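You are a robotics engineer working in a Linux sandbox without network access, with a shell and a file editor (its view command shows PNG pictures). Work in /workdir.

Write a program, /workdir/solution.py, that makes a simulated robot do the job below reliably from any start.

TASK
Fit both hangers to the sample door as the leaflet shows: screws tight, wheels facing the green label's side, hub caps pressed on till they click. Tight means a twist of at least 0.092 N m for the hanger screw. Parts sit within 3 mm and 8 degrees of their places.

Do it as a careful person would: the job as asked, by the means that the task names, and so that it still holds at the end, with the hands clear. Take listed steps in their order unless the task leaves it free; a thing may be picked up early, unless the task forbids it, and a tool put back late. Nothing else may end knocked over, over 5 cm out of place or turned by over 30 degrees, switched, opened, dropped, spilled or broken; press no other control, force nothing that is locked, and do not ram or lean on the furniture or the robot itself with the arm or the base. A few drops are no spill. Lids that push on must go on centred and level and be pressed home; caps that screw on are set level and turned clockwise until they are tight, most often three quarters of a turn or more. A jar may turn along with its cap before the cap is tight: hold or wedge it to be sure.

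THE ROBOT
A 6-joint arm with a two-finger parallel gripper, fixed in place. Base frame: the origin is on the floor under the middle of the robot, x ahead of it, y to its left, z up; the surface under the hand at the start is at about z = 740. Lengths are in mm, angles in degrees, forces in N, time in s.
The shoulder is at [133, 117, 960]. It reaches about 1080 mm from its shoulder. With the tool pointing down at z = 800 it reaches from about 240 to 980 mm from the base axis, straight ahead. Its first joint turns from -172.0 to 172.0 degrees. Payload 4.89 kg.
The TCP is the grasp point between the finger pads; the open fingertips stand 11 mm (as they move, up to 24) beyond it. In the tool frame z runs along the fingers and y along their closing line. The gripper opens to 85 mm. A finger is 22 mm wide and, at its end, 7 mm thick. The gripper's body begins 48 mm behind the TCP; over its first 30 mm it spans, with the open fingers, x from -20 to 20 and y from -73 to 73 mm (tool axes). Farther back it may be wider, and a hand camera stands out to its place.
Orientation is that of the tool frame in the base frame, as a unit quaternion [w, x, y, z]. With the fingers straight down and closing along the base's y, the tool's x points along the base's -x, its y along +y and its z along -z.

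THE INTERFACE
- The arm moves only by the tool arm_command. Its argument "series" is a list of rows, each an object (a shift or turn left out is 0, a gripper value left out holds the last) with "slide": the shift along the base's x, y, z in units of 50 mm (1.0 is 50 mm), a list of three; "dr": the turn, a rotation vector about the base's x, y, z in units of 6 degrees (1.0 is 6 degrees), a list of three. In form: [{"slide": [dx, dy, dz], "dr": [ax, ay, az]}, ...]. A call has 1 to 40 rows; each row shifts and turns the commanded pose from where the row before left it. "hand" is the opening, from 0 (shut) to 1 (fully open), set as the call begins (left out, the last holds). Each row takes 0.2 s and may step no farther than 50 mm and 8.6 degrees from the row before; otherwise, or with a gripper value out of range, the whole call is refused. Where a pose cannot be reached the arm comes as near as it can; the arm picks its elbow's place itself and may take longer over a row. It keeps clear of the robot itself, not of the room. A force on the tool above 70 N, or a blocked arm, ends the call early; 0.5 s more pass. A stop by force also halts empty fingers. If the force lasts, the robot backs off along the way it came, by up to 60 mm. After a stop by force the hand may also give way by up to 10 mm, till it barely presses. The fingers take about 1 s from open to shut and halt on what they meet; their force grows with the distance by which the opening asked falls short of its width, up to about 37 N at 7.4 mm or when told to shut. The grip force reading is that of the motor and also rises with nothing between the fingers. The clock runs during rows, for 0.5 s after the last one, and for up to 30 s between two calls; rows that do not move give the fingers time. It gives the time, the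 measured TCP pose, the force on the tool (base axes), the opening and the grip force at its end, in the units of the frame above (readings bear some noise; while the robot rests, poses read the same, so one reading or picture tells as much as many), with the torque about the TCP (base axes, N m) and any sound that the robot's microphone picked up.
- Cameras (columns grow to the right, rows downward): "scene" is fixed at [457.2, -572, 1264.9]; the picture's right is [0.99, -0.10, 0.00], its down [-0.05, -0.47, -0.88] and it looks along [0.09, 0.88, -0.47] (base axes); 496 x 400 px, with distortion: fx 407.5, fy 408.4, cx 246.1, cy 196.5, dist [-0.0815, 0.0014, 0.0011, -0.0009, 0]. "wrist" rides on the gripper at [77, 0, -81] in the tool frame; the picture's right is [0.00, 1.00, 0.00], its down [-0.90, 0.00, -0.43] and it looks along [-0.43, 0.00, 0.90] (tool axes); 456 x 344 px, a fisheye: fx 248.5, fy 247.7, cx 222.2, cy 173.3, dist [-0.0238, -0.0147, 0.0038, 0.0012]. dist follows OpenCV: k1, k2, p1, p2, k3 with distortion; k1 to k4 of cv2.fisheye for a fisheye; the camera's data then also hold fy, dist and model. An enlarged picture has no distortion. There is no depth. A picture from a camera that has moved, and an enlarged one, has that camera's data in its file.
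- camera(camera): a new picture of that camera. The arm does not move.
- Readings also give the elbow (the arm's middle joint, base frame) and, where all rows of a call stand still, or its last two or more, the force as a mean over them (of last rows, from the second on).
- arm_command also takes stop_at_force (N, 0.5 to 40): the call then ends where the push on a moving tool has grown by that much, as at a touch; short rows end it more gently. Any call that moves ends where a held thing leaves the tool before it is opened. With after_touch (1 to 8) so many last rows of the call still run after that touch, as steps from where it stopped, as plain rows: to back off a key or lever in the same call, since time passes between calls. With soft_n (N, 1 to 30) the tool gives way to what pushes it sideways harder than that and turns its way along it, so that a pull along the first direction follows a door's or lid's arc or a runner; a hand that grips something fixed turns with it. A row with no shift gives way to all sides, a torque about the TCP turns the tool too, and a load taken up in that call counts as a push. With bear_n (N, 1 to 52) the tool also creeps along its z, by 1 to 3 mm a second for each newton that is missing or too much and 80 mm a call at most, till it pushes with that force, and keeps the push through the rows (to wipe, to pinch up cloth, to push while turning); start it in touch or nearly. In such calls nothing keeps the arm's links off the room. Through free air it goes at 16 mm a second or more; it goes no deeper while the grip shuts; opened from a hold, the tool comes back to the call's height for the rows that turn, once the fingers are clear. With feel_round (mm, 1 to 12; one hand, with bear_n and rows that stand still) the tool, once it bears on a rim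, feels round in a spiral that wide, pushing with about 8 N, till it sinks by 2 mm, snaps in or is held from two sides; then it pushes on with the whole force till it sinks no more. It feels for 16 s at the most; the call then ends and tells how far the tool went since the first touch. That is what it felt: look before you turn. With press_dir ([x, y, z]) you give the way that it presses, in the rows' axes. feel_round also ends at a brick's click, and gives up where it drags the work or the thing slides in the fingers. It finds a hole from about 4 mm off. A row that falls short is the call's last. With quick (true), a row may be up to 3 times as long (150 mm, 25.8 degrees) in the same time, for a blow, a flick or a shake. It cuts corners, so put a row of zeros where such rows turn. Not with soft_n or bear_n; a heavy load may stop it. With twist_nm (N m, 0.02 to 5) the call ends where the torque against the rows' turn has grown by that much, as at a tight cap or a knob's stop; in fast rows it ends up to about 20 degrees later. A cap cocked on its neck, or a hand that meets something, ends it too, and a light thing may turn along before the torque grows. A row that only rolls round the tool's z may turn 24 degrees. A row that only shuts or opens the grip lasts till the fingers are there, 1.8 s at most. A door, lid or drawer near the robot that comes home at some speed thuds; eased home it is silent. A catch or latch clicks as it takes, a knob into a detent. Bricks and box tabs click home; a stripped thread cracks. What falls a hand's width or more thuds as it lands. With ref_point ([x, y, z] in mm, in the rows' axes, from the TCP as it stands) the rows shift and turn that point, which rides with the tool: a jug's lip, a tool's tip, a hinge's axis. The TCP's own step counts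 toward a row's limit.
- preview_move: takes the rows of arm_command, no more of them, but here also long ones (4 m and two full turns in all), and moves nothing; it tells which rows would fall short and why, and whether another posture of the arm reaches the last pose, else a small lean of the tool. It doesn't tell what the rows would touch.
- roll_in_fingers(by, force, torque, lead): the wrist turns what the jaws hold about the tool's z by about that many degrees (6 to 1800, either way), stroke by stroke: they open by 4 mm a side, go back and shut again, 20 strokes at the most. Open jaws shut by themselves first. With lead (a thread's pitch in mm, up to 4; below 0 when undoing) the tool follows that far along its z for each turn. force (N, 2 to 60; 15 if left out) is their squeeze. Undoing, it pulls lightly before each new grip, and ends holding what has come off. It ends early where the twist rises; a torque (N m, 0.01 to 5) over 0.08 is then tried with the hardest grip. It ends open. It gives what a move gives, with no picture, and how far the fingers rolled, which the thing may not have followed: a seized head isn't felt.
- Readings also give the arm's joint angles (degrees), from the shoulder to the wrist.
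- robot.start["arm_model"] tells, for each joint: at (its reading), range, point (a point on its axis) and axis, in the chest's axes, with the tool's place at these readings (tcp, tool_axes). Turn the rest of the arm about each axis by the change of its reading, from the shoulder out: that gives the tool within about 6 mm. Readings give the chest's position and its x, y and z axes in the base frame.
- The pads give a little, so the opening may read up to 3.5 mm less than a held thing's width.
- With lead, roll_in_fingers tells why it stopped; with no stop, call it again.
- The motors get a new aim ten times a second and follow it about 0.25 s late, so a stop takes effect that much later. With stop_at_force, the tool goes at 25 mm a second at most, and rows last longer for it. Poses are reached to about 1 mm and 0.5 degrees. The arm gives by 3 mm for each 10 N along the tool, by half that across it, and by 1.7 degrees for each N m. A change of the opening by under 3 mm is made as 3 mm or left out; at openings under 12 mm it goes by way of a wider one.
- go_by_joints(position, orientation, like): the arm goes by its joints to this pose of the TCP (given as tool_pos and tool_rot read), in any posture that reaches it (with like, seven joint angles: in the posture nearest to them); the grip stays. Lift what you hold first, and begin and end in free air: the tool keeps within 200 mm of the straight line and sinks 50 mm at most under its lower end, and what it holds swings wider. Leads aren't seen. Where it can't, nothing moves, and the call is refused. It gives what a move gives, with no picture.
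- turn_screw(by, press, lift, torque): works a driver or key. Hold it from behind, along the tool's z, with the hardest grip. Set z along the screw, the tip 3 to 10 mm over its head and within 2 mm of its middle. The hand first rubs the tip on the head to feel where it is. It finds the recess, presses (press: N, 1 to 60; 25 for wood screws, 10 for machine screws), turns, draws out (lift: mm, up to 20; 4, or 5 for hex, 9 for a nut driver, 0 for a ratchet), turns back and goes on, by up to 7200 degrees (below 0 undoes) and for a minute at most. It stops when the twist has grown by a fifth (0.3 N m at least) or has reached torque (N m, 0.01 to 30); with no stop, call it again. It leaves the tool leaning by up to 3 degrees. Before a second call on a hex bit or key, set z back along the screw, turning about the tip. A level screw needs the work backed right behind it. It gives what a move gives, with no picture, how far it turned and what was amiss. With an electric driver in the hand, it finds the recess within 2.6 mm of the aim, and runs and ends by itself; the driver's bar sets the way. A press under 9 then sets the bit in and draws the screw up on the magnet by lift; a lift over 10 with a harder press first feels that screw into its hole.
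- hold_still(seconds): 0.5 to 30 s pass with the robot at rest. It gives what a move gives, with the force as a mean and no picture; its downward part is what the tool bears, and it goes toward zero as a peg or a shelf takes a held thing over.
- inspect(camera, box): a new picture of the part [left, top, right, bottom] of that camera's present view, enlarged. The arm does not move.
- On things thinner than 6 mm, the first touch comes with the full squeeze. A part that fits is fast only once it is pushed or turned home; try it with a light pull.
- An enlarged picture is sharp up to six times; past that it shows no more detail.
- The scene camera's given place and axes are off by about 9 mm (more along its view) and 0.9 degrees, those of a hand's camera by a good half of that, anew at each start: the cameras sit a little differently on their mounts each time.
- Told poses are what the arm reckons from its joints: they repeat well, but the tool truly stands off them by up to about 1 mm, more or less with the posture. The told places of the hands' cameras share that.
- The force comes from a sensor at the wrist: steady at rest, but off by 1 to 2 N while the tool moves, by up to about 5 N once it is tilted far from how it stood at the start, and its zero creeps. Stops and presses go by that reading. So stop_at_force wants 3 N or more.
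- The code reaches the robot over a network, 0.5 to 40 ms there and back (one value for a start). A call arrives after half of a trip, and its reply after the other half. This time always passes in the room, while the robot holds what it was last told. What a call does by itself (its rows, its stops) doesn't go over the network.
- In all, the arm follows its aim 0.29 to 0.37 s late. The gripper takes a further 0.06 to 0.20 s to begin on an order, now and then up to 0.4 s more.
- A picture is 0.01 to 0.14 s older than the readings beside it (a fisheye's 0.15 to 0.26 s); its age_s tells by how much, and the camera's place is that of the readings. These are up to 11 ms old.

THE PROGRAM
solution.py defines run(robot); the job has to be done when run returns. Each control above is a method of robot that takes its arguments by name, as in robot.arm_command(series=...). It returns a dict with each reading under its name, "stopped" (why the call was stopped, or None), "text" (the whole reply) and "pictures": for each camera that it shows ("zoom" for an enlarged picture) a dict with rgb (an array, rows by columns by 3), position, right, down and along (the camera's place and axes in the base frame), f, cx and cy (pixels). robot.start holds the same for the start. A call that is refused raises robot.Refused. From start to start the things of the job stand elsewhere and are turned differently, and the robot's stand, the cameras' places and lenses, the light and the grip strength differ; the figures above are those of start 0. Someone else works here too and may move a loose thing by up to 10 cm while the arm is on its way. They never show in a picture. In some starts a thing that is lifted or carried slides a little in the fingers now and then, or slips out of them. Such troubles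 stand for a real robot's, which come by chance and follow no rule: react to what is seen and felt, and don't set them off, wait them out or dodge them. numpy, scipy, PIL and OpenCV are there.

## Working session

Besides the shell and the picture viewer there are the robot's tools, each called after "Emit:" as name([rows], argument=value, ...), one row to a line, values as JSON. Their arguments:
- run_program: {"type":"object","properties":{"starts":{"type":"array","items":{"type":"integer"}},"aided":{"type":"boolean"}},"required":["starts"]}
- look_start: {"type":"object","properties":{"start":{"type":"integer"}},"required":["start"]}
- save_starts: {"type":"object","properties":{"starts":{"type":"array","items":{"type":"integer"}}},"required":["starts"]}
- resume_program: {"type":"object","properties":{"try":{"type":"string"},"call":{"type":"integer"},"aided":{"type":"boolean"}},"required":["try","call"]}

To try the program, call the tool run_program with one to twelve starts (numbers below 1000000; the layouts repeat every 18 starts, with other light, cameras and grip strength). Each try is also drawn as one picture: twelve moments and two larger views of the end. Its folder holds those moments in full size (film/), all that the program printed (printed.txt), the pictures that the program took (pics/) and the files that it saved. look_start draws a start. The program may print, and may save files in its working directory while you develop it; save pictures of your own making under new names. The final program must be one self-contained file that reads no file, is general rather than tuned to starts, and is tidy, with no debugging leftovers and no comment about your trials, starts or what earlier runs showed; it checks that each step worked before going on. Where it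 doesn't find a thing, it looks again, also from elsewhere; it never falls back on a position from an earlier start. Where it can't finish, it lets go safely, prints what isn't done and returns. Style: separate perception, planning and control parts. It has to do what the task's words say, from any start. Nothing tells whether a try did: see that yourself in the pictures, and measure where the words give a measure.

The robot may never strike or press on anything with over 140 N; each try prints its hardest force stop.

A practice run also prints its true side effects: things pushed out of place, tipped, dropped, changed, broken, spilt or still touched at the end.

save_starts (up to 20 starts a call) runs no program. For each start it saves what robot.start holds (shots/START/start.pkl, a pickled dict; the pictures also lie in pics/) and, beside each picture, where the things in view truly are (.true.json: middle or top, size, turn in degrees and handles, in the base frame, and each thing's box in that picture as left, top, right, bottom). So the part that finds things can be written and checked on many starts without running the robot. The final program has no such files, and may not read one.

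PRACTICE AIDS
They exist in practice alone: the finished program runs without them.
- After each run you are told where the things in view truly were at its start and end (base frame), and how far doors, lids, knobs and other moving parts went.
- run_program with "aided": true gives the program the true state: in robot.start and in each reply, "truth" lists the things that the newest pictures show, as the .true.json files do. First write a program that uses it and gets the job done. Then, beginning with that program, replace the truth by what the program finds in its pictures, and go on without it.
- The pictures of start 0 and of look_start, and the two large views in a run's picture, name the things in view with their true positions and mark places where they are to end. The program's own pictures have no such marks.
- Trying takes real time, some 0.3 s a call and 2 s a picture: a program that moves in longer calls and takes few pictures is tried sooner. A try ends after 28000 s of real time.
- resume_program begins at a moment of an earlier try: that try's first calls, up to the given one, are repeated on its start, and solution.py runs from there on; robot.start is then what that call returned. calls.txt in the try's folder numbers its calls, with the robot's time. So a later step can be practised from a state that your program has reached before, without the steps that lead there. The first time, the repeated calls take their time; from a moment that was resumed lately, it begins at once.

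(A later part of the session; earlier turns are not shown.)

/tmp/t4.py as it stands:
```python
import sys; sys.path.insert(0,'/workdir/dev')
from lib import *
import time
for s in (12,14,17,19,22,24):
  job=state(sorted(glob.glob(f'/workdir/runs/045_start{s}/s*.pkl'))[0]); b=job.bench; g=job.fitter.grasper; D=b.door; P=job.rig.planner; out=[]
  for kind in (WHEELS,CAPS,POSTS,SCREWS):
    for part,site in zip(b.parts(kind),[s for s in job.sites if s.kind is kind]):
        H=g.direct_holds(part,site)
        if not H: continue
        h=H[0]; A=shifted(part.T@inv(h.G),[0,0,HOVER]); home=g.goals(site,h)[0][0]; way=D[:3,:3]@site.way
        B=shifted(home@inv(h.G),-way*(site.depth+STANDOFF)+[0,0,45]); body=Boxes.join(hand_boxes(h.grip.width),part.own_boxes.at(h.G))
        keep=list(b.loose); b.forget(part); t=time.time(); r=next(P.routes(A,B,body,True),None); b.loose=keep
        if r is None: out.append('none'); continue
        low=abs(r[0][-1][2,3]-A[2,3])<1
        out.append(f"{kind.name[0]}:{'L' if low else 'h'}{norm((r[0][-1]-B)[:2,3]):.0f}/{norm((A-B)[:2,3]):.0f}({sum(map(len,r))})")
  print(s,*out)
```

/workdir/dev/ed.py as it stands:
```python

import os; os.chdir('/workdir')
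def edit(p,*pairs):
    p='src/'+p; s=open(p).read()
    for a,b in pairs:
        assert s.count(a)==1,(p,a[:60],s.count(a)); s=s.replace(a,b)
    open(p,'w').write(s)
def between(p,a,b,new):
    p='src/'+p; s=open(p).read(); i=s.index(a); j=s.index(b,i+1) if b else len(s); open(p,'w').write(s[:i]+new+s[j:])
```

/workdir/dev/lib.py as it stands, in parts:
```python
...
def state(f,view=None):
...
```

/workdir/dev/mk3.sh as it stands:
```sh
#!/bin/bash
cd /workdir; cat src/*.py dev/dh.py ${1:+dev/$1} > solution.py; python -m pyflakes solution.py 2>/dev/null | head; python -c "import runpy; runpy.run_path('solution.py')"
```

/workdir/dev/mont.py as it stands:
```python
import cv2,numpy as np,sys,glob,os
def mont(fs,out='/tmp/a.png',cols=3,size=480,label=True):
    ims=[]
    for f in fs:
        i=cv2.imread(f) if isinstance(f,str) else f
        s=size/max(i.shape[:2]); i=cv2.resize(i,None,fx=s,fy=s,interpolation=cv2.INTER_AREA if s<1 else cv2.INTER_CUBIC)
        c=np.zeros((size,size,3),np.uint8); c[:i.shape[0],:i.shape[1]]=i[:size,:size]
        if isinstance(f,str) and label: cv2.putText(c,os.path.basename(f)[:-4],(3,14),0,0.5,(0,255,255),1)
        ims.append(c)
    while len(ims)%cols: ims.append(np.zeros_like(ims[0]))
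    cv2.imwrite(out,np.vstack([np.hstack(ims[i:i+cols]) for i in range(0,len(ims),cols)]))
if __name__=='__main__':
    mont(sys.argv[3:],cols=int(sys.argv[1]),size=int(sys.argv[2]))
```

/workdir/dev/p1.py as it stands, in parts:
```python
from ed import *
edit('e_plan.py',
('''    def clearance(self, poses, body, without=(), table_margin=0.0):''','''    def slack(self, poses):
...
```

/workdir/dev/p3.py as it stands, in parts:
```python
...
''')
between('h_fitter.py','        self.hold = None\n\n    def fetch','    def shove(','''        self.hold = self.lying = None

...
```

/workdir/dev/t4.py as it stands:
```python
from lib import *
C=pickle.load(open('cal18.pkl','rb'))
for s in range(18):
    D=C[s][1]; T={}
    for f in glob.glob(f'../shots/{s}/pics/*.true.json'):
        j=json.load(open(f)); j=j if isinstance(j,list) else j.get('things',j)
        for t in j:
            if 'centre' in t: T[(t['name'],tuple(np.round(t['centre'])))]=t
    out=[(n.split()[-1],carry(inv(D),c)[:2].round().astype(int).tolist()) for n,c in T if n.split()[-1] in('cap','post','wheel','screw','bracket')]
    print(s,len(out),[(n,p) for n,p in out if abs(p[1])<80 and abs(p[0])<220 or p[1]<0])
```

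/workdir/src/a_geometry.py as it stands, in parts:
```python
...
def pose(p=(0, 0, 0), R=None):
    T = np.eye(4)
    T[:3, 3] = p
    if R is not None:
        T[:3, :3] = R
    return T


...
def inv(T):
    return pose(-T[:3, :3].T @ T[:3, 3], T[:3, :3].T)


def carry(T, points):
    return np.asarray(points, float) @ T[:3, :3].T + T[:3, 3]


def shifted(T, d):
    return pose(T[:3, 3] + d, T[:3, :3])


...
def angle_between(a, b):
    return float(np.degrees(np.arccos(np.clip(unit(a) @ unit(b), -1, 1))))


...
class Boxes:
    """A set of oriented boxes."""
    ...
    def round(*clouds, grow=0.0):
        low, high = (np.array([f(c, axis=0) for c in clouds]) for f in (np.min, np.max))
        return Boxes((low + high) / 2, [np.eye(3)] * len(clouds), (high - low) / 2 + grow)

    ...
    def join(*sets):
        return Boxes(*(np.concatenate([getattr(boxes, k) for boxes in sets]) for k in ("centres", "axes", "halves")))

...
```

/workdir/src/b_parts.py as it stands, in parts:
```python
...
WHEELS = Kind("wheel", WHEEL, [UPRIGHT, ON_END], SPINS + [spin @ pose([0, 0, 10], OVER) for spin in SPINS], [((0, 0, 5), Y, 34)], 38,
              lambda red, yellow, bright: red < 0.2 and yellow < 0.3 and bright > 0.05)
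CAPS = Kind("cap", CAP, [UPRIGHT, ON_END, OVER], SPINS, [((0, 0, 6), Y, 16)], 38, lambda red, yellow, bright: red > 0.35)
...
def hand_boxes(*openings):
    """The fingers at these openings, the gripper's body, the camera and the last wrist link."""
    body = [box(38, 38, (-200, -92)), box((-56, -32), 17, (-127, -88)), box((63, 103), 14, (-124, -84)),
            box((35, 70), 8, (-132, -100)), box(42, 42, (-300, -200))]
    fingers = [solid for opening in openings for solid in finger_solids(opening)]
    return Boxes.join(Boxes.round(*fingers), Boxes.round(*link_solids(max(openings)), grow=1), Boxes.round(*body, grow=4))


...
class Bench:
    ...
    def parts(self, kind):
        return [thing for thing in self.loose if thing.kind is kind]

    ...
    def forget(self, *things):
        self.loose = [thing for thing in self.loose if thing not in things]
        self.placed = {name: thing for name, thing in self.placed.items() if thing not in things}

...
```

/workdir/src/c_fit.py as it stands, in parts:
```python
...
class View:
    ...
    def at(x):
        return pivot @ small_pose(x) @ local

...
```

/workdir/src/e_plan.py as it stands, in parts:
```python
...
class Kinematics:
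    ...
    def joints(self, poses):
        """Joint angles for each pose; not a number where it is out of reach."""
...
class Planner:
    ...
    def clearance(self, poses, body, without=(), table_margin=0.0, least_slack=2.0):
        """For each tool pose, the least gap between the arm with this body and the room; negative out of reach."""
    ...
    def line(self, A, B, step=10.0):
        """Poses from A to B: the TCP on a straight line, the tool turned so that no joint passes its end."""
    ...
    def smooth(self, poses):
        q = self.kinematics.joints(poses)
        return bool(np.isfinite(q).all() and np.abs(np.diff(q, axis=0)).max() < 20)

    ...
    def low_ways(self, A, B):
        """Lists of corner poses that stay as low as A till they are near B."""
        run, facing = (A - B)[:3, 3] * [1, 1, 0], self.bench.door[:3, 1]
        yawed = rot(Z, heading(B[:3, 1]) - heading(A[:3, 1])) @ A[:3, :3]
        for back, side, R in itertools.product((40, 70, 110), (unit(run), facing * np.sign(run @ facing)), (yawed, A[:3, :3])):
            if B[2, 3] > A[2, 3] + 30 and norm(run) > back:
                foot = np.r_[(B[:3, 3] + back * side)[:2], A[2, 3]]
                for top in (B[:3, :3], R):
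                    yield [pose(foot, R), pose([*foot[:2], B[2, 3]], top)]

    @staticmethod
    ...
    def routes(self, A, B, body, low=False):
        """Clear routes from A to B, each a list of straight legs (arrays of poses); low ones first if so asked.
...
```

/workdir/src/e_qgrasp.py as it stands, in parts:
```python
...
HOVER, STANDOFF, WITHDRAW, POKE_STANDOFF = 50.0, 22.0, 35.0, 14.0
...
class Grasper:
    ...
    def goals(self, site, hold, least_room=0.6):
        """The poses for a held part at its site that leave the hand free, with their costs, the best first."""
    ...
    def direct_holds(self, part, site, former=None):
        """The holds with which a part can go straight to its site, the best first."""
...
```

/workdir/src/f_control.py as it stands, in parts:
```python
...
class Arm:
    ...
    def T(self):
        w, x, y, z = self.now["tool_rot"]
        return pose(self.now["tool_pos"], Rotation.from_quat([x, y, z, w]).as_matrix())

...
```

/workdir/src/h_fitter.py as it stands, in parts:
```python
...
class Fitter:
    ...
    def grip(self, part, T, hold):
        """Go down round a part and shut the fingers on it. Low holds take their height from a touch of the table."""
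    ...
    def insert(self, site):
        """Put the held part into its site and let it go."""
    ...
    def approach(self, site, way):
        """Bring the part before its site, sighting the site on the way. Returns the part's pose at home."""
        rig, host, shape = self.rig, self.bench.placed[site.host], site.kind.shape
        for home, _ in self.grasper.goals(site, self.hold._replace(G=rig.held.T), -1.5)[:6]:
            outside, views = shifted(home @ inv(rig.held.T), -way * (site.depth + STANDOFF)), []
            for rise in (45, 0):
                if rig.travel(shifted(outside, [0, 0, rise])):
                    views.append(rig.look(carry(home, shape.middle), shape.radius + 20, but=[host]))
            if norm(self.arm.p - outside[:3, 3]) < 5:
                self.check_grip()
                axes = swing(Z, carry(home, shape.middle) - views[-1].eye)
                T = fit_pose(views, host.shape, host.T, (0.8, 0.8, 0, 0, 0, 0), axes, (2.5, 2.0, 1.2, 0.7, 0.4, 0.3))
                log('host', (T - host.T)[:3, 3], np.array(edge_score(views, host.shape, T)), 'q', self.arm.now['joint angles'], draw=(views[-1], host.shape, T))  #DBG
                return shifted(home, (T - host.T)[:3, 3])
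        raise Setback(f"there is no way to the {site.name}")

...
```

View /tmp/a.png

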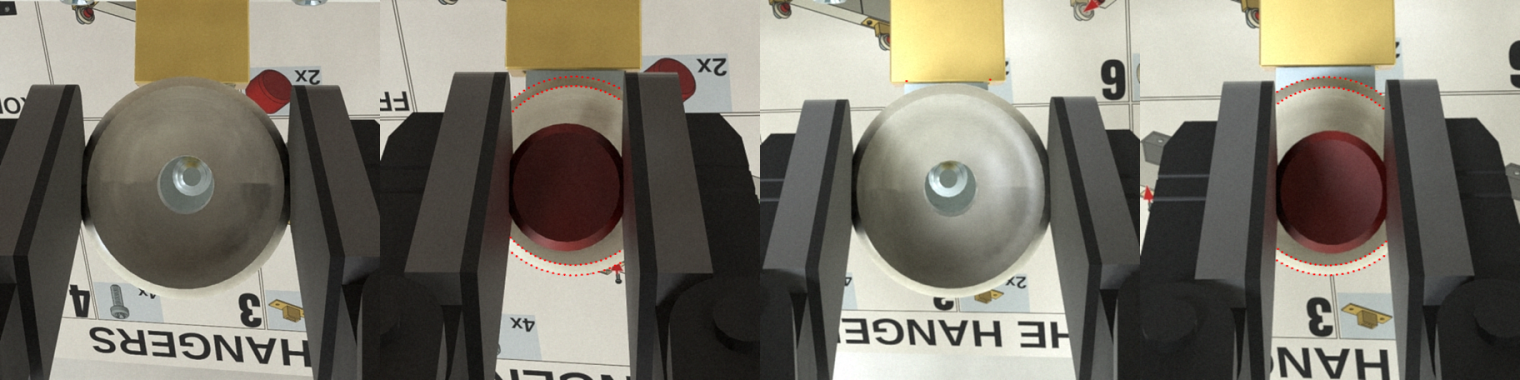

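```bash
cd /workdir && python - <<'E'
import sys; sys.path.insert(0,'dev')
from ed import *
edit('h_fitter.py',("for rise in (45, 0):","for rise in (45 if way[2] < -0.5 else -30, 0):"))
edit('e_plan.py',("""                foot = np.r_[(B[:3, 3] + back * side)[:2], A[2, 3]]
                for top in (B[:3, :3], R):
                    yield [pose(foot, R), pose([*foot[:2], B[2, 3]], top)]
""","""                foot = pose(np.r_[(B[:3, 3] + back * side)[:2], A[2, 3]], R)
                top = shifted(B, back * side)
                if angle_between(R[:, 2], B[:3, 2]) > 45:
                    yield [foot, pose(foot[:3, 3] + 20 * Z, B[:3, :3]), top]
                yield [foot, top]
                yield [foot, pose(top[:3, 3], R)]
"""))
E
sed -i 's/+\[0,0,45\])/+[0,0,45 if way[2]<-.5 else -30])/; s/({sum(map(len,r))})/({list(map(len,r))})/' /tmp/t4.py; python /tmp/t4.py | sed 's/, /,/g' | cut -c1-200
```

```text
12 w:L70/143([9,38,8]) w:L40/136([11,58,5]) c:L40/95([7,60,5]) c:h206/206([11,40,6]) p:L70/123([12,60,8]) s:h0/329([85]) s:L70/92([4,80,9])
14 w:L70/94([25,37,9]) w:h190/190([11,38,6]) c:L70/288([29,37,4,9]) c:L40/42([2,6,67]) p:L70/189([13,68,9]) p:L70/446([44,38,9]) s:L110/234([20,33,13]) s:L110/127([6,34,12]) s:L70/166([15,38,9])
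17 w:L40/199([21,45,6]) w:h362/362([11,57,6]) c:L70/174([15,37,4,9]) c:L70/83([7,6,37]) p:L70/103([5,54,9]) p:h0/194([46]) s:h354/354([14,37]) s:L110/205([11,47,12]) s:h0/286([44])
19 w:h0/66([41]) w:h0/38([62]) c:L40/150([12,62,6]) c:L40/138([11,68,6]) p:L70/227([18,19,50]) s:L70/298([24,67,9]) s:L110/174([8,38,12])
22 w:L40/143([12,62,6]) w:h0/62([40]) c:L70/331([34,38,4,9]) c:L70/208([20,37,4,9]) s:L70/291([26,40,9]) s:L70/302([25,89,8]) s:h79/79([14,42]) s:L70/249([25,37,9])
24 w:h149/149([11,56,6]) w:L70/154([15,37,9]) c:L110/198([10,69,13]) p:L110/149([5,43,13]) s:L70/225([20,62,8]) s:L70/260([20,14,66]) s:L70/95([4,79,9])
```

```bash
cd /workdir && python - <<'E'
import sys; sys.path.insert(0,'dev')
from ed import *
edit('e_plan.py',("""                foot = pose(np.r_[(B[:3, 3] + back * side)[:2], A[2, 3]], R)
                top = shifted(B, back * side)
                if angle_between(R[:, 2], B[:3, 2]) > 45:
                    yield [foot, pose(foot[:3, 3] + 20 * Z, B[:3, :3]), top]
                yield [foot, top]
                yield [foot, pose(top[:3, 3], R)]
""","""                foot = np.r_[(B[:3, 3] + back * side)[:2], A[2, 3]]
                for top in (B[:3, :3], R):
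                    yield [pose(foot, R), pose([*foot[:2], B[2, 3]], top)]
"""))
E
cat > /tmp/t6.py <<'E'
import sys; sys.path.insert(0,'/workdir/dev')
from lib import *
for s in (12,14,17,19,22,24):
  job=state(sorted(glob.glob(f'/workdir/runs/045_start{s}/s*.pkl'))[0]); b=job.bench; g=job.fitter.grasper; D=b.door; P=job.rig.planner
  for kind in (WHEELS,CAPS):
    for part,site in zip(b.parts(kind),[s for s in job.sites if s.kind is kind]):
        H=g.direct_holds(part,site)
        if not H: continue
        h=H[0]; A=shifted(part.T@inv(h.G),[0,0,HOVER]); home=g.goals(site,h)[0][0]; way=D[:3,:3]@site.way
        B=shifted(home@inv(h.G),-way*(site.depth+STANDOFF)+[0,0,-30]); body=Boxes.join(hand_boxes(h.grip.width),part.own_boxes.at(h.G))
        keep=list(b.loose); b.forget(part); r=next(P.routes(A,B,body,True),None)
        if abs(r[0][-1][2,3]-A[2,3])>1:
            print(s,kind.name,'A',carry(inv(D),A[:3,3]).round(),'B',carry(inv(D),B[:3,3]).round(),P.clearance([A,B],body),'q',P.kinematics.joints(np.array([A,B]))[:,3:].round().tolist())
            for c in list(P.low_ways(A,B))[:24:4]:
                st=[A]+c+[B]; print('    ',[(round(P.clearance(P.line(a,e),body).min()),P.smooth(P.line(a,e))) for a,e in zip(st,st[1:])])
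        b.loose=keep
E
python /tmp/t6.py | sed 's/np.float64//g; s/, True//g' | head -70
```

```text
12 cap A [ 17. -82. -25.] B [-115.   75.   23.] [15.  30.5] q [[82.0, 65.0, 49.0], [222.0, 110.0, 13.0]]
     [(-37), (-12), (3)]
     [(-36), (-13), (2)]
     [(-35), (-22), (-2)]
     [(-35), (-30), (-2)]
     [(-30), (-30), (-2)]
     [(-5), (-5), (-2)]
14 wheel A [ -8. -82. -25.] B [-114.   74.   20.] [15.   19.06] q [[76.0, 90.0, 0.0], [234.0, 124.0, 0.0]]
     [(-37), (-9), (-3)]
     [(-39), (-15), (-9)]
     [(-36), (-32), (-9)]
     [(-37), (-39), (-9)]
     [(-25), (-25), (-9)]
     [(-6), (-6), (-9)]
17 wheel A [233. -27. -26.] B [-115.   74.   24.] [15.  30.5] q [[103.0, 127.0, -77.0], [222.0, 107.0, 13.0]]
     [(-40), (-3), (19)]
     [(-40), (-18), (-9)]
     [(-40), (-8), (11)]
     [(-37), (-40), (-9)]
     [(-40), (-18), (0)]
     [(-25), (-11), (-9)]
19 wheel A [151. 128. -26.] B [115.  74.  24.] [15.  30.5] q [[64.0, 100.0, -13.0], [194.0, 115.0, 22.0]]
     [(1), (1), (30)]
     [(1), (1), (30)]
19 wheel A [-82.  93. -26.] B [-115.   74.   24.] [15.  30.5] q [[189.0, 67.0, 148.0], [213.0, 96.0, 5.0]]
22 wheel A [-109.  136.  -26.] B [-115.   74.   24.] [15.  30.5] q [[86.0, 105.0, -20.0], [210.0, 108.0, 14.0]]
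     [(1), (1), (30)]
     [(1), (1), (30)]
24 wheel A [256.  27. -26.] B [115.  74.  24.] [15.  30.5] q [[92.0, 126.0, -69.0], [192.0, 123.0, 30.0]]
     [(-17), (-4), (18)]
     [(-25), (-18), (-6)]
     [(-18), (-10), (9)]
     [(-35), (-38), (-6)]
     [(-99, False), (-99), (5)]
     [(-99), (-99), (-6)]
```

```bash
cd /workdir && grep -n "for rise in" src/h_fitter.py && sed -n '/def low_ways/,/^    @static/p' src/e_plan.py && dev/mk3.sh
```

```text
182:            for rise in (45 if way[2] < -0.5 else -30, 0):
    def low_ways(self, A, B):
        """Lists of corner poses that stay as low as A till they are near B."""
        run, facing = (A - B)[:3, 3] * [1, 1, 0], self.bench.door[:3, 1]
        yawed = rot(Z, heading(B[:3, 1]) - heading(A[:3, 1])) @ A[:3, :3]
        for back, side, R in itertools.product((40, 70, 110), (unit(run), facing * np.sign(run @ facing)), (yawed, A[:3, :3])):
            if B[2, 3] > A[2, 3] + 30 and norm(run) > back:
                foot = np.r_[(B[:3, 3] + back * side)[:2], A[2, 3]]
                for top in (B[:3, :3], R):
                    yield [pose(foot, R), pose([*foot[:2], B[2, 3]], top)]

    @staticmethod
```

Emit:
run_program(starts=[58,59,62,63,64,65,66,67,70,71])

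```text
start 58: the program ran to its end; ended at 1581 s after 971 calls; force stops 0; side effects: none; picture: runs/049_start58/film.png
truly, at the start (base frame, mm): hanger bracket middle [590.0, 541.0, 753.0], turned 106.0 degrees; axle post middle [761.0, 619.0, 755.0], turned 131.0 degrees; nylon wheel middle [581.0, 390.0, 745.0], turned 76.0 degrees; hanger bracket middle [595.0, 662.0, 753.0], turned 77.0 degrees; axle post middle [734.0, 713.0, 755.0], turned -119.0 degrees; nylon wheel middle [544.0, 295.0, 745.0], turned -4.0 degrees; hanger screw middle [480.0, 284.0, 743.0], turned 63.0 degrees; hanger screw middle [473.0, 327.0, 743.0], turned -113.0 degrees; hub cap middle [522.0, 201.0, 745.0], turned -86.0 degrees; hanger screw middle [590.0, 12.0, 743.0], turned -128.0 degrees; hanger screw middle [589.0, 281.0, 744.0], turned -97.0 degrees; hub cap middle [501.0, 111.0, 745.0], turned -163.0 degrees; electric cross screwdriver middle [731.0, 109.0, 899.0], turned -69.0 degrees; way bar (green end pushed in: it drives in; red: o middle [726.0, 107.0, 848.0], slid to 5.0 (shut -5.0, open 5.0); rubber door stop middle [635.0, -60.0, 750.0], turned -90.0 degrees; electric cross screwdriver shaft middle [731.0, 109.0, 795.0], turned to -0.0 degrees (shut 0.0, open 360.0)
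truly, at the end (base frame, mm): hanger bracket middle [685.0, 525.0, 855.0], turned -90.0 degrees; axle post middle [673.0, 526.0, 872.0], turned -90.0 degrees; nylon wheel middle [670.0, 526.0, 889.0], turned -90.0 degrees; hanger bracket middle [685.0, 295.0, 855.0], turned 90.0 degrees; axle post middle [673.0, 295.0, 872.0], turned -90.0 degrees; nylon wheel middle [670.0, 295.0, 889.0], turned -90.0 degrees; hanger screw middle [685.0, 323.0, 839.0], turned 69.0 degrees; hanger screw middle [685.0, 497.0, 839.0], turned -137.0 degrees; hub cap middle [660.0, 526.0, 889.0], turned -90.0 degrees; hanger screw middle [685.0, 267.0, 839.0], turned -126.0 degrees; hanger screw middle [685.0, 553.0, 839.0], turned 101.0 degrees; hub cap middle [660.0, 295.0, 889.0], turned 90.0 degrees; electric cross screwdriver middle [732.0, 111.0, 899.0], turned -70.0 degrees; way bar (green end pushed in: it drives in; red: o middle [727.0, 109.0, 848.0], slid to 5.0 (shut -5.0, open 5.0); screw block middle [620.0, 140.0, 750.0], turned -90.0 degrees; electric cross screwdriver shaft middle [732.0, 109.0, 795.0], turned to -8902.1 degrees (shut 0.0, open 360.0)
truly, parts that move: way bar (green end pushed in: it drives in; red: o slides from -5 (shut) to 5 (open) mm: 5 at the start, 5 to 5 on the way, 5 at the end; electric cross screwdriver shaft turns from 0 (shut) to 360 (open) degrees: -0 at the start, -8902.1 to -0 on the way, -8902.1 at the end; fittings box lid flap turns from 90 (shut) to 0 (open) degrees: 0 at the start, 0 to 0 on the way, 0 at the end
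Both hangers are fitted.

start 59: the program ran to its end; ended at 1556 s after 1027 calls; force stops 0; side effects: none; picture: runs/049_start59/film.png
truly, at the start (base frame, mm): hanger bracket middle [945.0, -264.0, 753.0], turned -26.0 degrees; axle post middle [654.0, -238.0, 755.0], turned 2.0 degrees; nylon wheel middle [696.0, -442.0, 745.0], turned 26.0 degrees; hanger bracket middle [859.0, -327.0, 753.0], turned -16.0 degrees; axle post middle [768.0, 2.0, 755.0], turned -130.0 degrees; nylon wheel middle [737.0, -85.0, 745.0], turned 68.0 degrees; hub cap middle [445.0, -448.0, 745.0], turned 107.0 degrees; hub cap middle [787.0, -141.0, 745.0], turned -62.0 degrees; rubber door stop middle [407.0, -562.0, 750.0], turned -135.0 degrees; electric cross screwdriver middle [604.0, -529.0, 899.0], turned -133.0 degrees; fittings box lid flap middle [321.0, -636.0, 741.0], turned to 0.0 degrees (shut 90.0, open 0.0); fittings box left lid wing middle [177.0, -617.0, 741.0], turned to 0.0 degrees (shut 90.0, open 0.0); way bar (green end pushed in: it drives in; red: o middle [601.0, -526.0, 848.0], slid to 5.0 (shut -5.0, open 5.0); screw block middle [537.0, -410.0, 750.0], turned -135.0 degrees; fittings box lid middle [256.0, -701.0, 741.0], turned to 0.0 degrees (shut 90.0, open 0.0)
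truly, at the end (base frame, mm): hanger bracket middle [693.0, -346.0, 855.0], turned -135.0 degrees; axle post middle [654.0, -238.0, 755.0], turned 2.0 degrees; nylon wheel middle [696.0, -442.0, 745.0], turned 26.0 degrees; hanger bracket middle [855.0, -184.0, 855.0], turned 45.0 degrees; axle post middle [768.0, 2.0, 755.0], turned -130.0 degrees; nylon wheel middle [737.0, -85.0, 745.0], turned 68.0 degrees; hanger screw middle [713.0, -327.0, 851.0], turned 64.0 degrees; hanger screw middle [491.0, -314.0, 743.0], turned -90.0 degrees; hub cap middle [445.0, -448.0, 745.0], turned 107.0 degrees; hanger screw middle [836.0, -204.0, 851.0], turned -177.0 degrees; hanger screw middle [875.0, -164.0, 851.0], turned 106.0 degrees; hub cap middle [787.0, -141.0, 745.0], turned -62.0 degrees; screw block middle [537.0, -410.0, 750.0], turned -135.0 degrees; way bar (green end pushed in: it drives in; red: o middle [601.0, -526.0, 848.0], slid to 5.0 (shut -5.0, open 5.0); electric cross screwdriver shaft middle [605.0, -530.0, 795.0], turned to -0.0 degrees (shut 0.0, open 360.0); tool block middle [605.0, -530.0, 775.0], turned -133.0 degrees
truly, parts that move: fittings box lid flap turns from 90 (shut) to 0 (open) degrees: 0 at the start, 0 to 0 on the way, 0 at the end; fittings box left lid wing turns from 90 (shut) to 0 (open) degrees: 0 at the start, 0 to 0 on the way, 0 at the end; way bar (green end pushed in: it drives in; red: o slides from -5 (shut) to 5 (open) mm: 5 at the start, 5 to 5 on the way, 5 at the end; fittings box lid turns from 90 (shut) to 0 (open) degrees: 0 at the start, 0 to 0 on the way, 0 at the end; electric cross screwdriver shaft turns from 0 (shut) to 360 (open) degrees: -0 at the start, -0 to -0 on the way, -0 at the end
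Setback: a move was cut short.
Setback: a move was cut short.
Setback: a bracket slid in the fingers.
Setback: a move was cut short.
Setback: a move was cut short.
Setback: a move was cut short.
Setback: the fingers missed a screw.
Setback: the fingers missed a screw.
Setback: the fingers missed a screw.
Setback: the fingers missed a screw.
Setback: the fingers missed a screw.
Setback: the fingers missed a screw.
Setback: the fingers missed a screw.
Setback: the fingers missed a screw.
Setback: the fingers missed a screw.
Setback: the fingers missed a screw.
Setback: the fingers missed a screw.
Setback: the fingers missed a screw.
Stopped: all tries to fit the right bracket's right screw failed.
Not done: fit the right bracket's right screw, tighten the left bracket's left screw, tighten the left bracket's right screw, tighten the right bracket's left screw, tighten the right bracket's right screw, fit the left post, fit the right post, fit the left wheel, fit the right wheel, fit the left cap, fit the right cap.

start 62: the program ran to its end; ended at 1647 s after 993 calls; force stops 0; side effects: none; picture: runs/049_start62/film.png
truly, at the start (base frame, mm): hanger bracket middle [450.0, 670.0, 753.0], turned -17.0 degrees; axle post middle [508.0, 597.0, 755.0], turned -60.0 degrees; nylon wheel middle [571.0, 363.0, 745.0], turned -82.0 degrees; hanger bracket middle [519.0, 442.0, 753.0], turned 18.0 degrees; axle post middle [583.0, 559.0, 755.0], turned 99.0 degrees; nylon wheel middle [710.0, 308.0, 745.0], turned 126.0 degrees; hub cap middle [591.0, 431.0, 745.0], turned -53.0 degrees; hub cap middle [417.0, 326.0, 745.0], turned 108.0 degrees
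truly, at the end (base frame, mm): hanger bracket middle [635.0, 245.0, 855.0], turned -90.0 degrees; axle post middle [623.0, 245.0, 872.0], turned -90.0 degrees; nylon wheel middle [621.0, 475.0, 888.0], turned 90.0 degrees; hanger bracket middle [635.0, 475.0, 855.0], turned 90.0 degrees; axle post middle [624.0, 475.0, 872.0], turned -90.0 degrees; nylon wheel middle [621.0, 245.0, 888.0], turned 90.0 degrees; hanger screw middle [635.0, 273.0, 839.0], turned -79.0 degrees; hanger screw middle [635.0, 217.0, 839.0], turned -154.0 degrees; hub cap middle [610.0, 475.0, 889.0], turned 90.0 degrees; hanger screw middle [635.0, 503.0, 839.0], turned 70.0 degrees; hanger screw middle [635.0, 447.0, 839.0], turned -106.0 degrees; hub cap middle [610.0, 245.0, 889.0], turned 90.0 degrees; electric cross screwdriver middle [651.0, 16.0, 899.0], turned -84.0 degrees; way bar (green end pushed in: it drives in; red: o middle [646.0, 16.0, 848.0], slid to 5.0 (shut -5.0, open 5.0); screw block middle [570.0, 90.0, 750.0], turned -90.0 degrees; electric cross screwdriver shaft middle [652.0, 17.0, 795.0], turned to -8904.6 degrees (shut 0.0, open 360.0)
truly, parts that move: way bar (green end pushed in: it drives in; red: o slides from -5 (shut) to 5 (open) mm: 5 at the start, 5 to 5 on the way, 5 at the end; electric cross screwdriver shaft turns from 0 (shut) to 360 (open) degrees: -0 at the start, -8904.6 to -0 on the way, -8904.6 at the end; fittings box lid flap turns from 90 (shut) to 0 (open) degrees: 0 at the start, 0 to 0 on the way, 0 at the end; fittings box left lid wing turns from 90 (shut) to 0 (open) degrees: 0 at the start, 0 to 0 on the way, 0 at the end; fittings box right lid wing turns from 90 (shut) to 0 (open) degrees: 0 at the start, 0 to 0 on the way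, 0 at the end
Setback: the fingers missed a screw.
Both hangers are fitted.

start 63: the program ran to its end; ended at 1546 s after 948 calls; force stops 0; side effects: none; picture: runs/049_start63/film.png
truly, at the start (base frame, mm): hanger bracket middle [676.0, 556.0, 753.0], turned -5.0 degrees; axle post middle [587.0, 666.0, 755.0], turned 27.0 degrees; nylon wheel middle [698.0, 408.0, 745.0], turned 15.0 degrees; hanger bracket middle [538.0, 383.0, 753.0], turned 30.0 degrees; axle post middle [603.0, 245.0, 755.0], turned -47.0 degrees; nylon wheel middle [642.0, 333.0, 745.0], turned -104.0 degrees; hanger screw middle [625.0, 163.0, 743.0], turned -102.0 degrees; hub cap middle [784.0, 150.0, 745.0], turned 41.0 degrees; hanger screw middle [523.0, 187.0, 743.0], turned 137.0 degrees; hanger screw middle [595.0, 68.0, 743.0], turned -175.0 degrees; hub cap middle [554.0, 119.0, 745.0], turned -59.0 degrees; electric cross screwdriver middle [771.0, 44.0, 899.0], turned -87.0 degrees; rubber door stop middle [685.0, -110.0, 750.0], turned -90.0 degrees; fittings box left lid wing middle [561.0, -311.0, 741.0], turned to 0.0 degrees (shut 90.0, open 0.0); way bar (green end pushed in: it drives in; red: o middle [766.0, 43.0, 848.0], slid to 5.0 (shut -5.0, open 5.0); fittings box lid flap middle [677.0, -223.0, 741.0], turned to 0.0 degrees (shut 90.0, open 0.0)
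truly, at the end (base frame, mm): hanger bracket middle [735.0, 475.0, 855.0], turned 90.0 degrees; axle post middle [724.0, 476.0, 872.0], turned -90.0 degrees; nylon wheel middle [721.0, 476.0, 888.0], turned -90.0 degrees; hanger bracket middle [735.0, 245.0, 855.0], turned 90.0 degrees; axle post middle [724.0, 245.0, 872.0], turned -90.0 degrees; nylon wheel middle [721.0, 245.0, 888.0], turned 90.0 degrees; hanger screw middle [735.0, 217.0, 839.0], turned -156.0 degrees; hanger screw middle [735.0, 503.0, 839.0], turned 76.0 degrees; hub cap middle [710.0, 476.0, 889.0], turned 90.0 degrees; hanger screw middle [735.0, 447.0, 839.0], turned -110.0 degrees; hanger screw middle [735.0, 273.0, 839.0], turned 70.0 degrees; hub cap middle [710.0, 245.0, 889.0], turned -90.0 degrees; electric cross screwdriver middle [772.0, 42.0, 899.0], turned -87.0 degrees; way bar (green end pushed in: it drives in; red: o middle [767.0, 43.0, 848.0], slid to 5.0 (shut -5.0, open 5.0); screw block middle [670.0, 90.0, 750.0], turned -90.0 degrees; electric cross screwdriver shaft middle [772.0, 45.0, 795.0], turned to -9007.2 degrees (shut 0.0, open 360.0)
truly, parts that move: fittings box left lid wing turns from 90 (shut) to 0 (open) degrees: 0 at the start, 0 to 0 on the way, 0 at the end; way bar (green end pushed in: it drives in; red: o slides from -5 (shut) to 5 (open) mm: 5 at the start, 5 to 5 on the way, 5 at the end; fittings box lid flap turns from 90 (shut) to 0 (open) degrees: 0 at the start, 0 to 0 on the way, 0 at the end; electric cross screwdriver shaft turns from 0 (shut) to 360 (open) degrees: -0 at the start, -9007.2 to -0 on the way, -9007.2 at the end
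Setback: a screw has been moved.
Both hangers are fitted.

start 64: the program ran to its end; ended at 1441 s after 894 calls; force stops 0; side effects: none; picture: runs/049_start64/film.png
truly, at the start (base frame, mm): hanger bracket middle [513.0, 770.0, 753.0], turned 54.0 degrees; axle post middle [621.0, 631.0, 755.0], turned 52.0 degrees; nylon wheel middle [523.0, 453.0, 745.0], turned 68.0 degrees; hanger bracket middle [405.0, 429.0, 753.0], turned 107.0 degrees; axle post middle [441.0, 581.0, 755.0], turned -8.0 degrees; nylon wheel middle [427.0, 235.0, 745.0], turned 0.0 degrees; hanger screw middle [467.0, 440.0, 743.0], turned 69.0 degrees; hanger screw middle [473.0, 218.0, 743.0], turned 142.0 degrees; hanger screw middle [447.0, 138.0, 743.0], turned 152.0 degrees; hanger screw middle [472.0, 364.0, 743.0], turned -117.0 degrees; hub cap middle [531.0, 360.0, 745.0], turned 108.0 degrees; electric cross screwdriver middle [710.0, 169.0, 899.0], turned -74.0 degrees; way bar (green end pushed in: it drives in; red: o middle [705.0, 168.0, 848.0], slid to 5.0 (shut -5.0, open 5.0); tool block middle [711.0, 169.0, 775.0], turned -74.0 degrees; screw block middle [520.0, 140.0, 750.0], turned -90.0 degrees
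truly, at the end (base frame, mm): hanger bracket middle [585.0, 295.0, 855.0], turned 90.0 degrees; axle post middle [574.0, 524.0, 872.0], turned -90.0 degrees; nylon wheel middle [571.0, 524.0, 889.0], turned -90.0 degrees; hanger bracket middle [585.0, 525.0, 855.0], turned -90.0 degrees; axle post middle [573.0, 295.0, 872.0], turned -90.0 degrees; nylon wheel middle [571.0, 294.0, 888.0], turned -126.0 degrees; hanger screw middle [585.0, 553.0, 839.0], turned 86.0 degrees; hanger screw middle [585.0, 323.0, 839.0], turned 39.0 degrees; hub cap middle [560.0, 524.0, 889.0], turned 90.0 degrees; hanger screw middle [585.0, 267.0, 839.0], turned -139.0 degrees; hanger screw middle [585.0, 497.0, 839.0], turned -136.0 degrees; hub cap middle [560.0, 294.0, 889.0], turned -90.0 degrees; electric cross screwdriver middle [710.0, 167.0, 899.0], turned -73.0 degrees; way bar (green end pushed in: it drives in; red: o middle [705.0, 167.0, 848.0], slid to 5.0 (shut -5.0, open 5.0); screw block middle [520.0, 140.0, 750.0], turned -90.0 degrees; electric cross screwdriver shaft middle [710.0, 169.0, 795.0], turned to -8913.3 degrees (shut 0.0, open 360.0)
truly, parts that move: way bar (green end pushed in: it drives in; red: o slides from -5 (shut) to 5 (open) mm: 5 at the start, 5 to 5 on the way, 5 at the end; electric cross screwdriver shaft turns from 0 (shut) to 360 (open) degrees: -0 at the start, -8913.3 to -0 on the way, -8913.3 at the end
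Both hangers are fitted.

start 65: the program ran to its end; ended at 5892 s after 3764 calls; force stops 0; side effects: none; picture: runs/049_start65/film.png
truly, at the start (base frame, mm): hanger bracket middle [540.0, 364.0, 753.0], turned 100.0 degrees; axle post middle [568.0, 296.0, 755.0], turned -89.0 degrees; nylon wheel middle [498.0, 533.0, 745.0], turned -114.0 degrees; hanger bracket middle [750.0, 686.0, 753.0], turned 125.0 degrees; axle post middle [589.0, 644.0, 755.0], turned -126.0 degrees; nylon wheel middle [818.0, 509.0, 745.0], turned -17.0 degrees; hanger screw middle [638.0, 9.0, 743.0], turned -33.0 degrees; hanger screw middle [497.0, 174.0, 743.0], turned 129.0 degrees; hub cap middle [812.0, 372.0, 745.0], turned 97.0 degrees; hanger screw middle [514.0, 46.0, 743.0], turned -136.0 degrees; hub cap middle [500.0, 283.0, 745.0], turned 67.0 degrees
truly, at the end (base frame, mm): hanger bracket middle [685.0, 475.0, 855.0], turned -90.0 degrees; axle post middle [568.0, 296.0, 755.0], turned -89.0 degrees; nylon wheel middle [498.0, 533.0, 745.0], turned -114.0 degrees; hanger bracket middle [685.0, 245.0, 855.0], turned 90.0 degrees; nylon wheel middle [818.0, 509.0, 745.0], turned -17.0 degrees; hanger screw middle [611.0, -113.0, 743.0], turned 24.0 degrees; hub cap middle [812.0, 372.0, 745.0], turned 97.0 degrees; hub cap middle [500.0, 283.0, 745.0], turned 67.0 degrees; hanger leaflet middle [973.0, 490.0, 873.0], turned -84.0 degrees
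truly, parts that move: way bar (green end pushed in: it drives in; red: o slides from -5 (shut) to 5 (open) mm: 5 at the start, 5 to 5 on the way, 5 at the end; electric cross screwdriver shaft turns from 0 (shut) to 360 (open) degrees: -0 at the start, -0 to -0 on the way, -0 at the end; fittings box lid flap turns from 90 (shut) to 0 (open) degrees: 0 at the start, 0 to 0 on the way, 0 at the end; fittings box left lid wing turns from 90 (shut) to 0 (open) degrees: 0 at the start, 0 to 0 on the way, 0 at the end; fittings box lid turns from 90 (shut) to 0 (open) degrees: 0 at the start, 0 to 0 on the way, 0 at the end; fittings box right lid wing turns from 90 (shut) to 0 (open) degrees: 0 at the start, 0 to 0 on the way, 0 at the end; fittings box left back ear turns from 90 (shut) to 0 (open) degrees: 0 at the start, 0 to 0 on the way, 0 at the end
Setback: the fingers missed a screw.
Setback: a screw has been moved.
Setback: the hand met something at a screw.
Setback: the hand met something at a screw.
Setback: the hand met something at a screw.
Setback: no screw is to be seen.
Setback: the hand met something at a screw.
Setback: no screw is to be seen.
Setback: no screw is to be seen.
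Stopped: all tries to fit the right bracket's right screw failed.
Not done: fit the right bracket's right screw, tighten the left bracket's left screw, tighten the left bracket's right screw, tighten the right bracket's left screw, tighten the right bracket's right screw, fit the left post, fit the right post, fit the left wheel, fit the right wheel, fit the left cap, fit the right cap.

start 66: the program ran to its end; ended at 1596 s after 1020 calls; force stops 0; side effects: none; picture: runs/049_start66/film.png
truly, at the start (base frame, mm): hanger bracket middle [557.0, 718.0, 753.0], turned -105.0 degrees; axle post middle [659.0, 629.0, 755.0], turned 33.0 degrees; nylon wheel middle [473.0, 465.0, 745.0], turned 179.0 degrees; hanger bracket middle [724.0, 717.0, 753.0], turned 92.0 degrees; axle post middle [619.0, 435.0, 755.0], turned 146.0 degrees; nylon wheel middle [549.0, 180.0, 745.0], turned 145.0 degrees; hanger screw middle [520.0, 215.0, 743.0], turned 125.0 degrees; hanger screw middle [505.0, 102.0, 743.0], turned 153.0 degrees; hub cap middle [565.0, 449.0, 745.0], turned -173.0 degrees; screw block middle [620.0, 140.0, 750.0], turned -90.0 degrees; electric cross screwdriver middle [781.0, 104.0, 899.0], turned -94.0 degrees; way bar (green end pushed in: it drives in; red: o middle [776.0, 104.0, 848.0], slid to 5.0 (shut -5.0, open 5.0); tool block middle [782.0, 104.0, 775.0], turned -94.0 degrees
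truly, at the end (base frame, mm): hanger bracket middle [685.0, 295.0, 855.0], turned -90.0 degrees; axle post middle [674.0, 526.0, 872.0], turned -90.0 degrees; nylon wheel middle [671.0, 526.0, 888.0], turned -69.0 degrees; hanger bracket middle [685.0, 525.0, 855.0], turned 90.0 degrees; axle post middle [673.0, 295.0, 872.0], turned -90.0 degrees; nylon wheel middle [671.0, 295.0, 888.0], turned -90.0 degrees; hanger screw middle [685.0, 497.0, 839.0], turned -138.0 degrees; hanger screw middle [685.0, 323.0, 839.0], turned 70.0 degrees; hub cap middle [660.0, 295.0, 889.0], turned -90.0 degrees; hanger screw middle [685.0, 267.0, 839.0], turned -140.0 degrees; hanger screw middle [685.0, 553.0, 839.0], turned 85.0 degrees; hub cap middle [660.0, 526.0, 889.0], turned 90.0 degrees; electric cross screwdriver middle [779.0, 103.0, 899.0], turned -94.0 degrees; way bar (green end pushed in: it drives in; red: o middle [776.0, 104.0, 848.0], slid to 5.0 (shut -5.0, open 5.0); screw block middle [620.0, 140.0, 750.0], turned -90.0 degrees; electric cross screwdriver shaft middle [782.0, 104.0, 795.0], turned to -8897.8 degrees (shut 0.0, open 360.0)
truly, parts that move: way bar (green end pushed in: it drives in; red: o slides from -5 (shut) to 5 (open) mm: 5 at the start, 5 to 5 on the way, 5 at the end; electric cross screwdriver shaft turns from 0 (shut) to 360 (open) degrees: -0 at the start, -8897.8 to -0 on the way, -8897.8 at the end; fittings box lid flap turns from 90 (shut) to 0 (open) degrees: 0 at the start, 0 to 0 on the way, 0 at the end; fittings box right lid wing turns from 90 (shut) to 0 (open) degrees: 0 at the start, 0 to 0 on the way, 0 at the end
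Both hangers are fitted.

start 67: the program ran to its end; ended at 1500 s after 965 calls; force stops 0; side effects: none; picture: runs/049_start67/film.png
truly, at the start (base frame, mm): hanger bracket middle [872.0, -41.0, 753.0], turned 168.0 degrees; axle post middle [742.0, -220.0, 755.0], turned 157.0 degrees; nylon wheel middle [1005.0, -134.0, 745.0], turned -9.0 degrees; hanger bracket middle [764.0, -50.0, 753.0], turned -60.0 degrees; axle post middle [662.0, -90.0, 755.0], turned -13.0 degrees; hub cap middle [536.0, -297.0, 745.0], turned -21.0 degrees; hub cap middle [465.0, -406.0, 745.0], turned 5.0 degrees
truly, at the end (base frame, mm): hanger bracket middle [856.0, -183.0, 855.0], turned -135.0 degrees; axle post middle [848.0, -175.0, 872.0], turned -135.0 degrees; nylon wheel middle [684.0, -336.0, 888.0], turned 45.0 degrees; hanger bracket middle [693.0, -346.0, 855.0], turned -135.0 degrees; axle post middle [686.0, -338.0, 872.0], turned -135.0 degrees; nylon wheel middle [846.0, -173.0, 888.0], turned -134.0 degrees; hanger screw middle [875.0, -164.0, 839.0], turned 43.0 degrees; hanger screw middle [673.0, -366.0, 839.0], turned 174.0 degrees; hub cap middle [838.0, -165.0, 889.0], turned 45.0 degrees; hanger screw middle [713.0, -326.0, 839.0], turned -1.0 degrees; hanger screw middle [836.0, -203.0, 839.0], turned -172.0 degrees; hub cap middle [676.0, -328.0, 889.0], turned -135.0 degrees; electric cross screwdriver middle [687.0, -566.0, 899.0], turned -113.0 degrees; screw block middle [538.0, -410.0, 750.0], turned -135.0 degrees; way bar (green end pushed in: it drives in; red: o middle [681.0, -564.0, 848.0], slid to 5.0 (shut -5.0, open 5.0); electric cross screwdriver shaft middle [685.0, -567.0, 795.0], turned to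 -8997.1 degrees (shut 0.0, open 360.0)
truly, parts that move: way bar (green end pushed in: it drives in; red: o slides from -5 (shut) to 5 (open) mm: 5 at the start, 5 to 5 on the way, 5 at the end; electric cross screwdriver shaft turns from 0 (shut) to 360 (open) degrees: -0 at the start, -8997.1 to -0 on the way, -8997.1 at the end; fittings box lid flap turns from 90 (shut) to 0 (open) degrees: 0 at the start, 0 to 0 on the way, 0 at the end; fittings box left lid wing turns from 90 (shut) to 0 (open) degrees: 0 at the start, 0 to 0 on the way, 0 at the end; fittings box lid turns from 90 (shut) to 0 (open) degrees: 0 at the start, 0 to 0 on the way, 0 at the end
Both hangers are fitted.

start 70: the program ran to its end; ended at 1479 s after 921 calls; force stops 0; side effects: none; picture: runs/049_start70/film.png
truly, at the start (base frame, mm): hanger bracket middle [718.0, 730.0, 753.0], turned 163.0 degrees; axle post middle [530.0, 529.0, 755.0], turned -56.0 degrees; hanger bracket middle [578.0, 621.0, 753.0], turned -15.0 degrees; axle post middle [594.0, 485.0, 755.0], turned 1.0 degrees; nylon wheel middle [569.0, 196.0, 745.0], turned 176.0 degrees; hanger screw middle [660.0, 257.0, 743.0], turned -165.0 degrees; hanger screw middle [605.0, 418.0, 743.0], turned 128.0 degrees; hub cap middle [582.0, 130.0, 745.0], turned 63.0 degrees; hanger screw middle [554.0, 62.0, 743.0], turned 84.0 degrees; hanger screw middle [626.0, 174.0, 743.0], turned 145.0 degrees; hub cap middle [581.0, 276.0, 745.0], turned 99.0 degrees; electric cross screwdriver middle [788.0, 62.0, 899.0], turned -127.0 degrees; way bar (green end pushed in: it drives in; red: o middle [785.0, 65.0, 848.0], slid to 5.0 (shut -5.0, open 5.0); screw block middle [670.0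, 40.0, 750.0], turned -90.0 degrees; electric cross screwdriver shaft middle [789.0, 62.0, 795.0], turned to -0.0 degrees (shut 0.0, open 360.0); tool block middle [789.0, 62.0, 775.0], turned -127.0 degrees
truly, at the end (base frame, mm): hanger bracket middle [735.0, 195.0, 855.0], turned -90.0 degrees; axle post middle [724.0, 195.0, 872.0], turned -90.0 degrees; nylon wheel middle [721.0, 425.0, 888.0], turned -154.0 degrees; hanger bracket middle [735.0, 425.0, 855.0], turned 90.0 degrees; axle post middle [724.0, 425.0, 872.0], turned -90.0 degrees; nylon wheel middle [721.0, 195.0, 888.0], turned 89.0 degrees; hanger screw middle [735.0, 453.0, 839.0], turned 87.0 degrees; hanger screw middle [735.0, 397.0, 839.0], turned -110.0 degrees; hub cap middle [710.0, 195.0, 889.0], turned -90.0 degrees; hanger screw middle [735.0, 167.0, 839.0], turned -157.0 degrees; hanger screw middle [735.0, 223.0, 839.0], turned 43.0 degrees; hub cap middle [710.0, 425.0, 889.0], turned 90.0 degrees; electric cross screwdriver middle [786.0, 62.0, 899.0], turned -127.0 degrees; way bar (green end pushed in: it drives in; red: o middle [783.0, 65.0, 848.0], slid to 5.0 (shut -5.0, open 5.0); electric cross screwdriver shaft middle [789.0, 62.0, 795.0], turned to -9015.9 degrees (shut 0.0, open 360.0); tool block middle [789.0, 62.0, 775.0], turned -127.0 degrees
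truly, parts that move: way bar (green end pushed in: it drives in; red: o slides from -5 (shut) to 5 (open) mm: 5 at the start, 5 to 5 on the way, 5 at the end; electric cross screwdriver shaft turns from 0 (shut) to 360 (open) degrees: -0 at the start, -9015.9 to -0 on the way, -9015.9 at the end; fittings box lid flap turns from 90 (shut) to 0 (open) degrees: 0 at the start, 0 to 0 on the way, 0 at the end
Setback: the fingers missed a screw.
Both hangers are fitted.

start 71: the program ran to its end; ended at 1443 s after 935 calls; force stops 0; side effects: none; picture: runs/049_start71/film.png
truly, at the start (base frame, mm): hanger bracket middle [721.0, 628.0, 753.0], turned 35.0 degrees; axle post middle [486.0, 400.0, 755.0], turned 25.0 degrees; nylon wheel middle [616.0, 587.0, 745.0], turned 11.0 degrees; hanger bracket middle [418.0, 510.0, 753.0], turned -138.0 degrees; axle post middle [689.0, 413.0, 755.0], turned -172.0 degrees; nylon wheel middle [474.0, 273.0, 745.0], turned -61.0 degrees; hanger screw middle [677.0, -43.0, 743.0], turned -73.0 degrees; hanger screw middle [370.0, 197.0, 743.0], turned -164.0 degrees; hub cap middle [379.0, 351.0, 745.0], turned -70.0 degrees; hub cap middle [424.0, 269.0, 745.0], turned -133.0 degrees
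truly, at the end (base frame, mm): hanger bracket middle [585.0, 244.0, 855.0], turned 90.0 degrees; axle post middle [573.0, 245.0, 872.0], turned -90.0 degrees; nylon wheel middle [571.0, 475.0, 888.0], turned -90.0 degrees; hanger bracket middle [585.0, 475.0, 855.0], turned -90.0 degrees; axle post middle [574.0, 475.0, 872.0], turned -90.0 degrees; nylon wheel middle [570.0, 245.0, 889.0], turned -90.0 degrees; hanger screw middle [585.0, 217.0, 839.0], turned -111.0 degrees; hanger screw middle [585.0, 273.0, 839.0], turned 36.0 degrees; hub cap middle [560.0, 475.0, 889.0], turned -90.0 degrees; hanger screw middle [585.0, 447.0, 839.0], turned -141.0 degrees; hanger screw middle [585.0, 503.0, 839.0], turned 69.0 degrees; hub cap middle [559.0, 245.0, 889.0], turned -90.0 degrees; electric cross screwdriver middle [751.0, 107.0, 899.0], turned -61.0 degrees; screw block middle [520.0, 90.0, 750.0], turned -90.0 degrees; way bar (green end pushed in: it drives in; red: o middle [747.0, 103.0, 848.0], slid to 5.0 (shut -5.0, open 5.0); electric cross screwdriver shaft middle [752.0, 104.0, 795.0], turned to -8971.8 degrees (shut 0.0, open 360.0)
truly, parts that move: way bar (green end pushed in: it drives in; red: o slides from -5 (shut) to 5 (open) mm: 5 at the start, 5 to 5 on the way, 5 at the end; electric cross screwdriver shaft turns from 0 (shut) to 360 (open) degrees: -0 at the start, -8971.8 to -0 on the way, -8971.8 at the end; fittings box lid flap turns from 90 (shut) to 0 (open) degrees: 0 at the start, 0 to 0 on the way, 0 at the end
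Setback: a screw slid in the fingers.
Both hangers are fitted.
```

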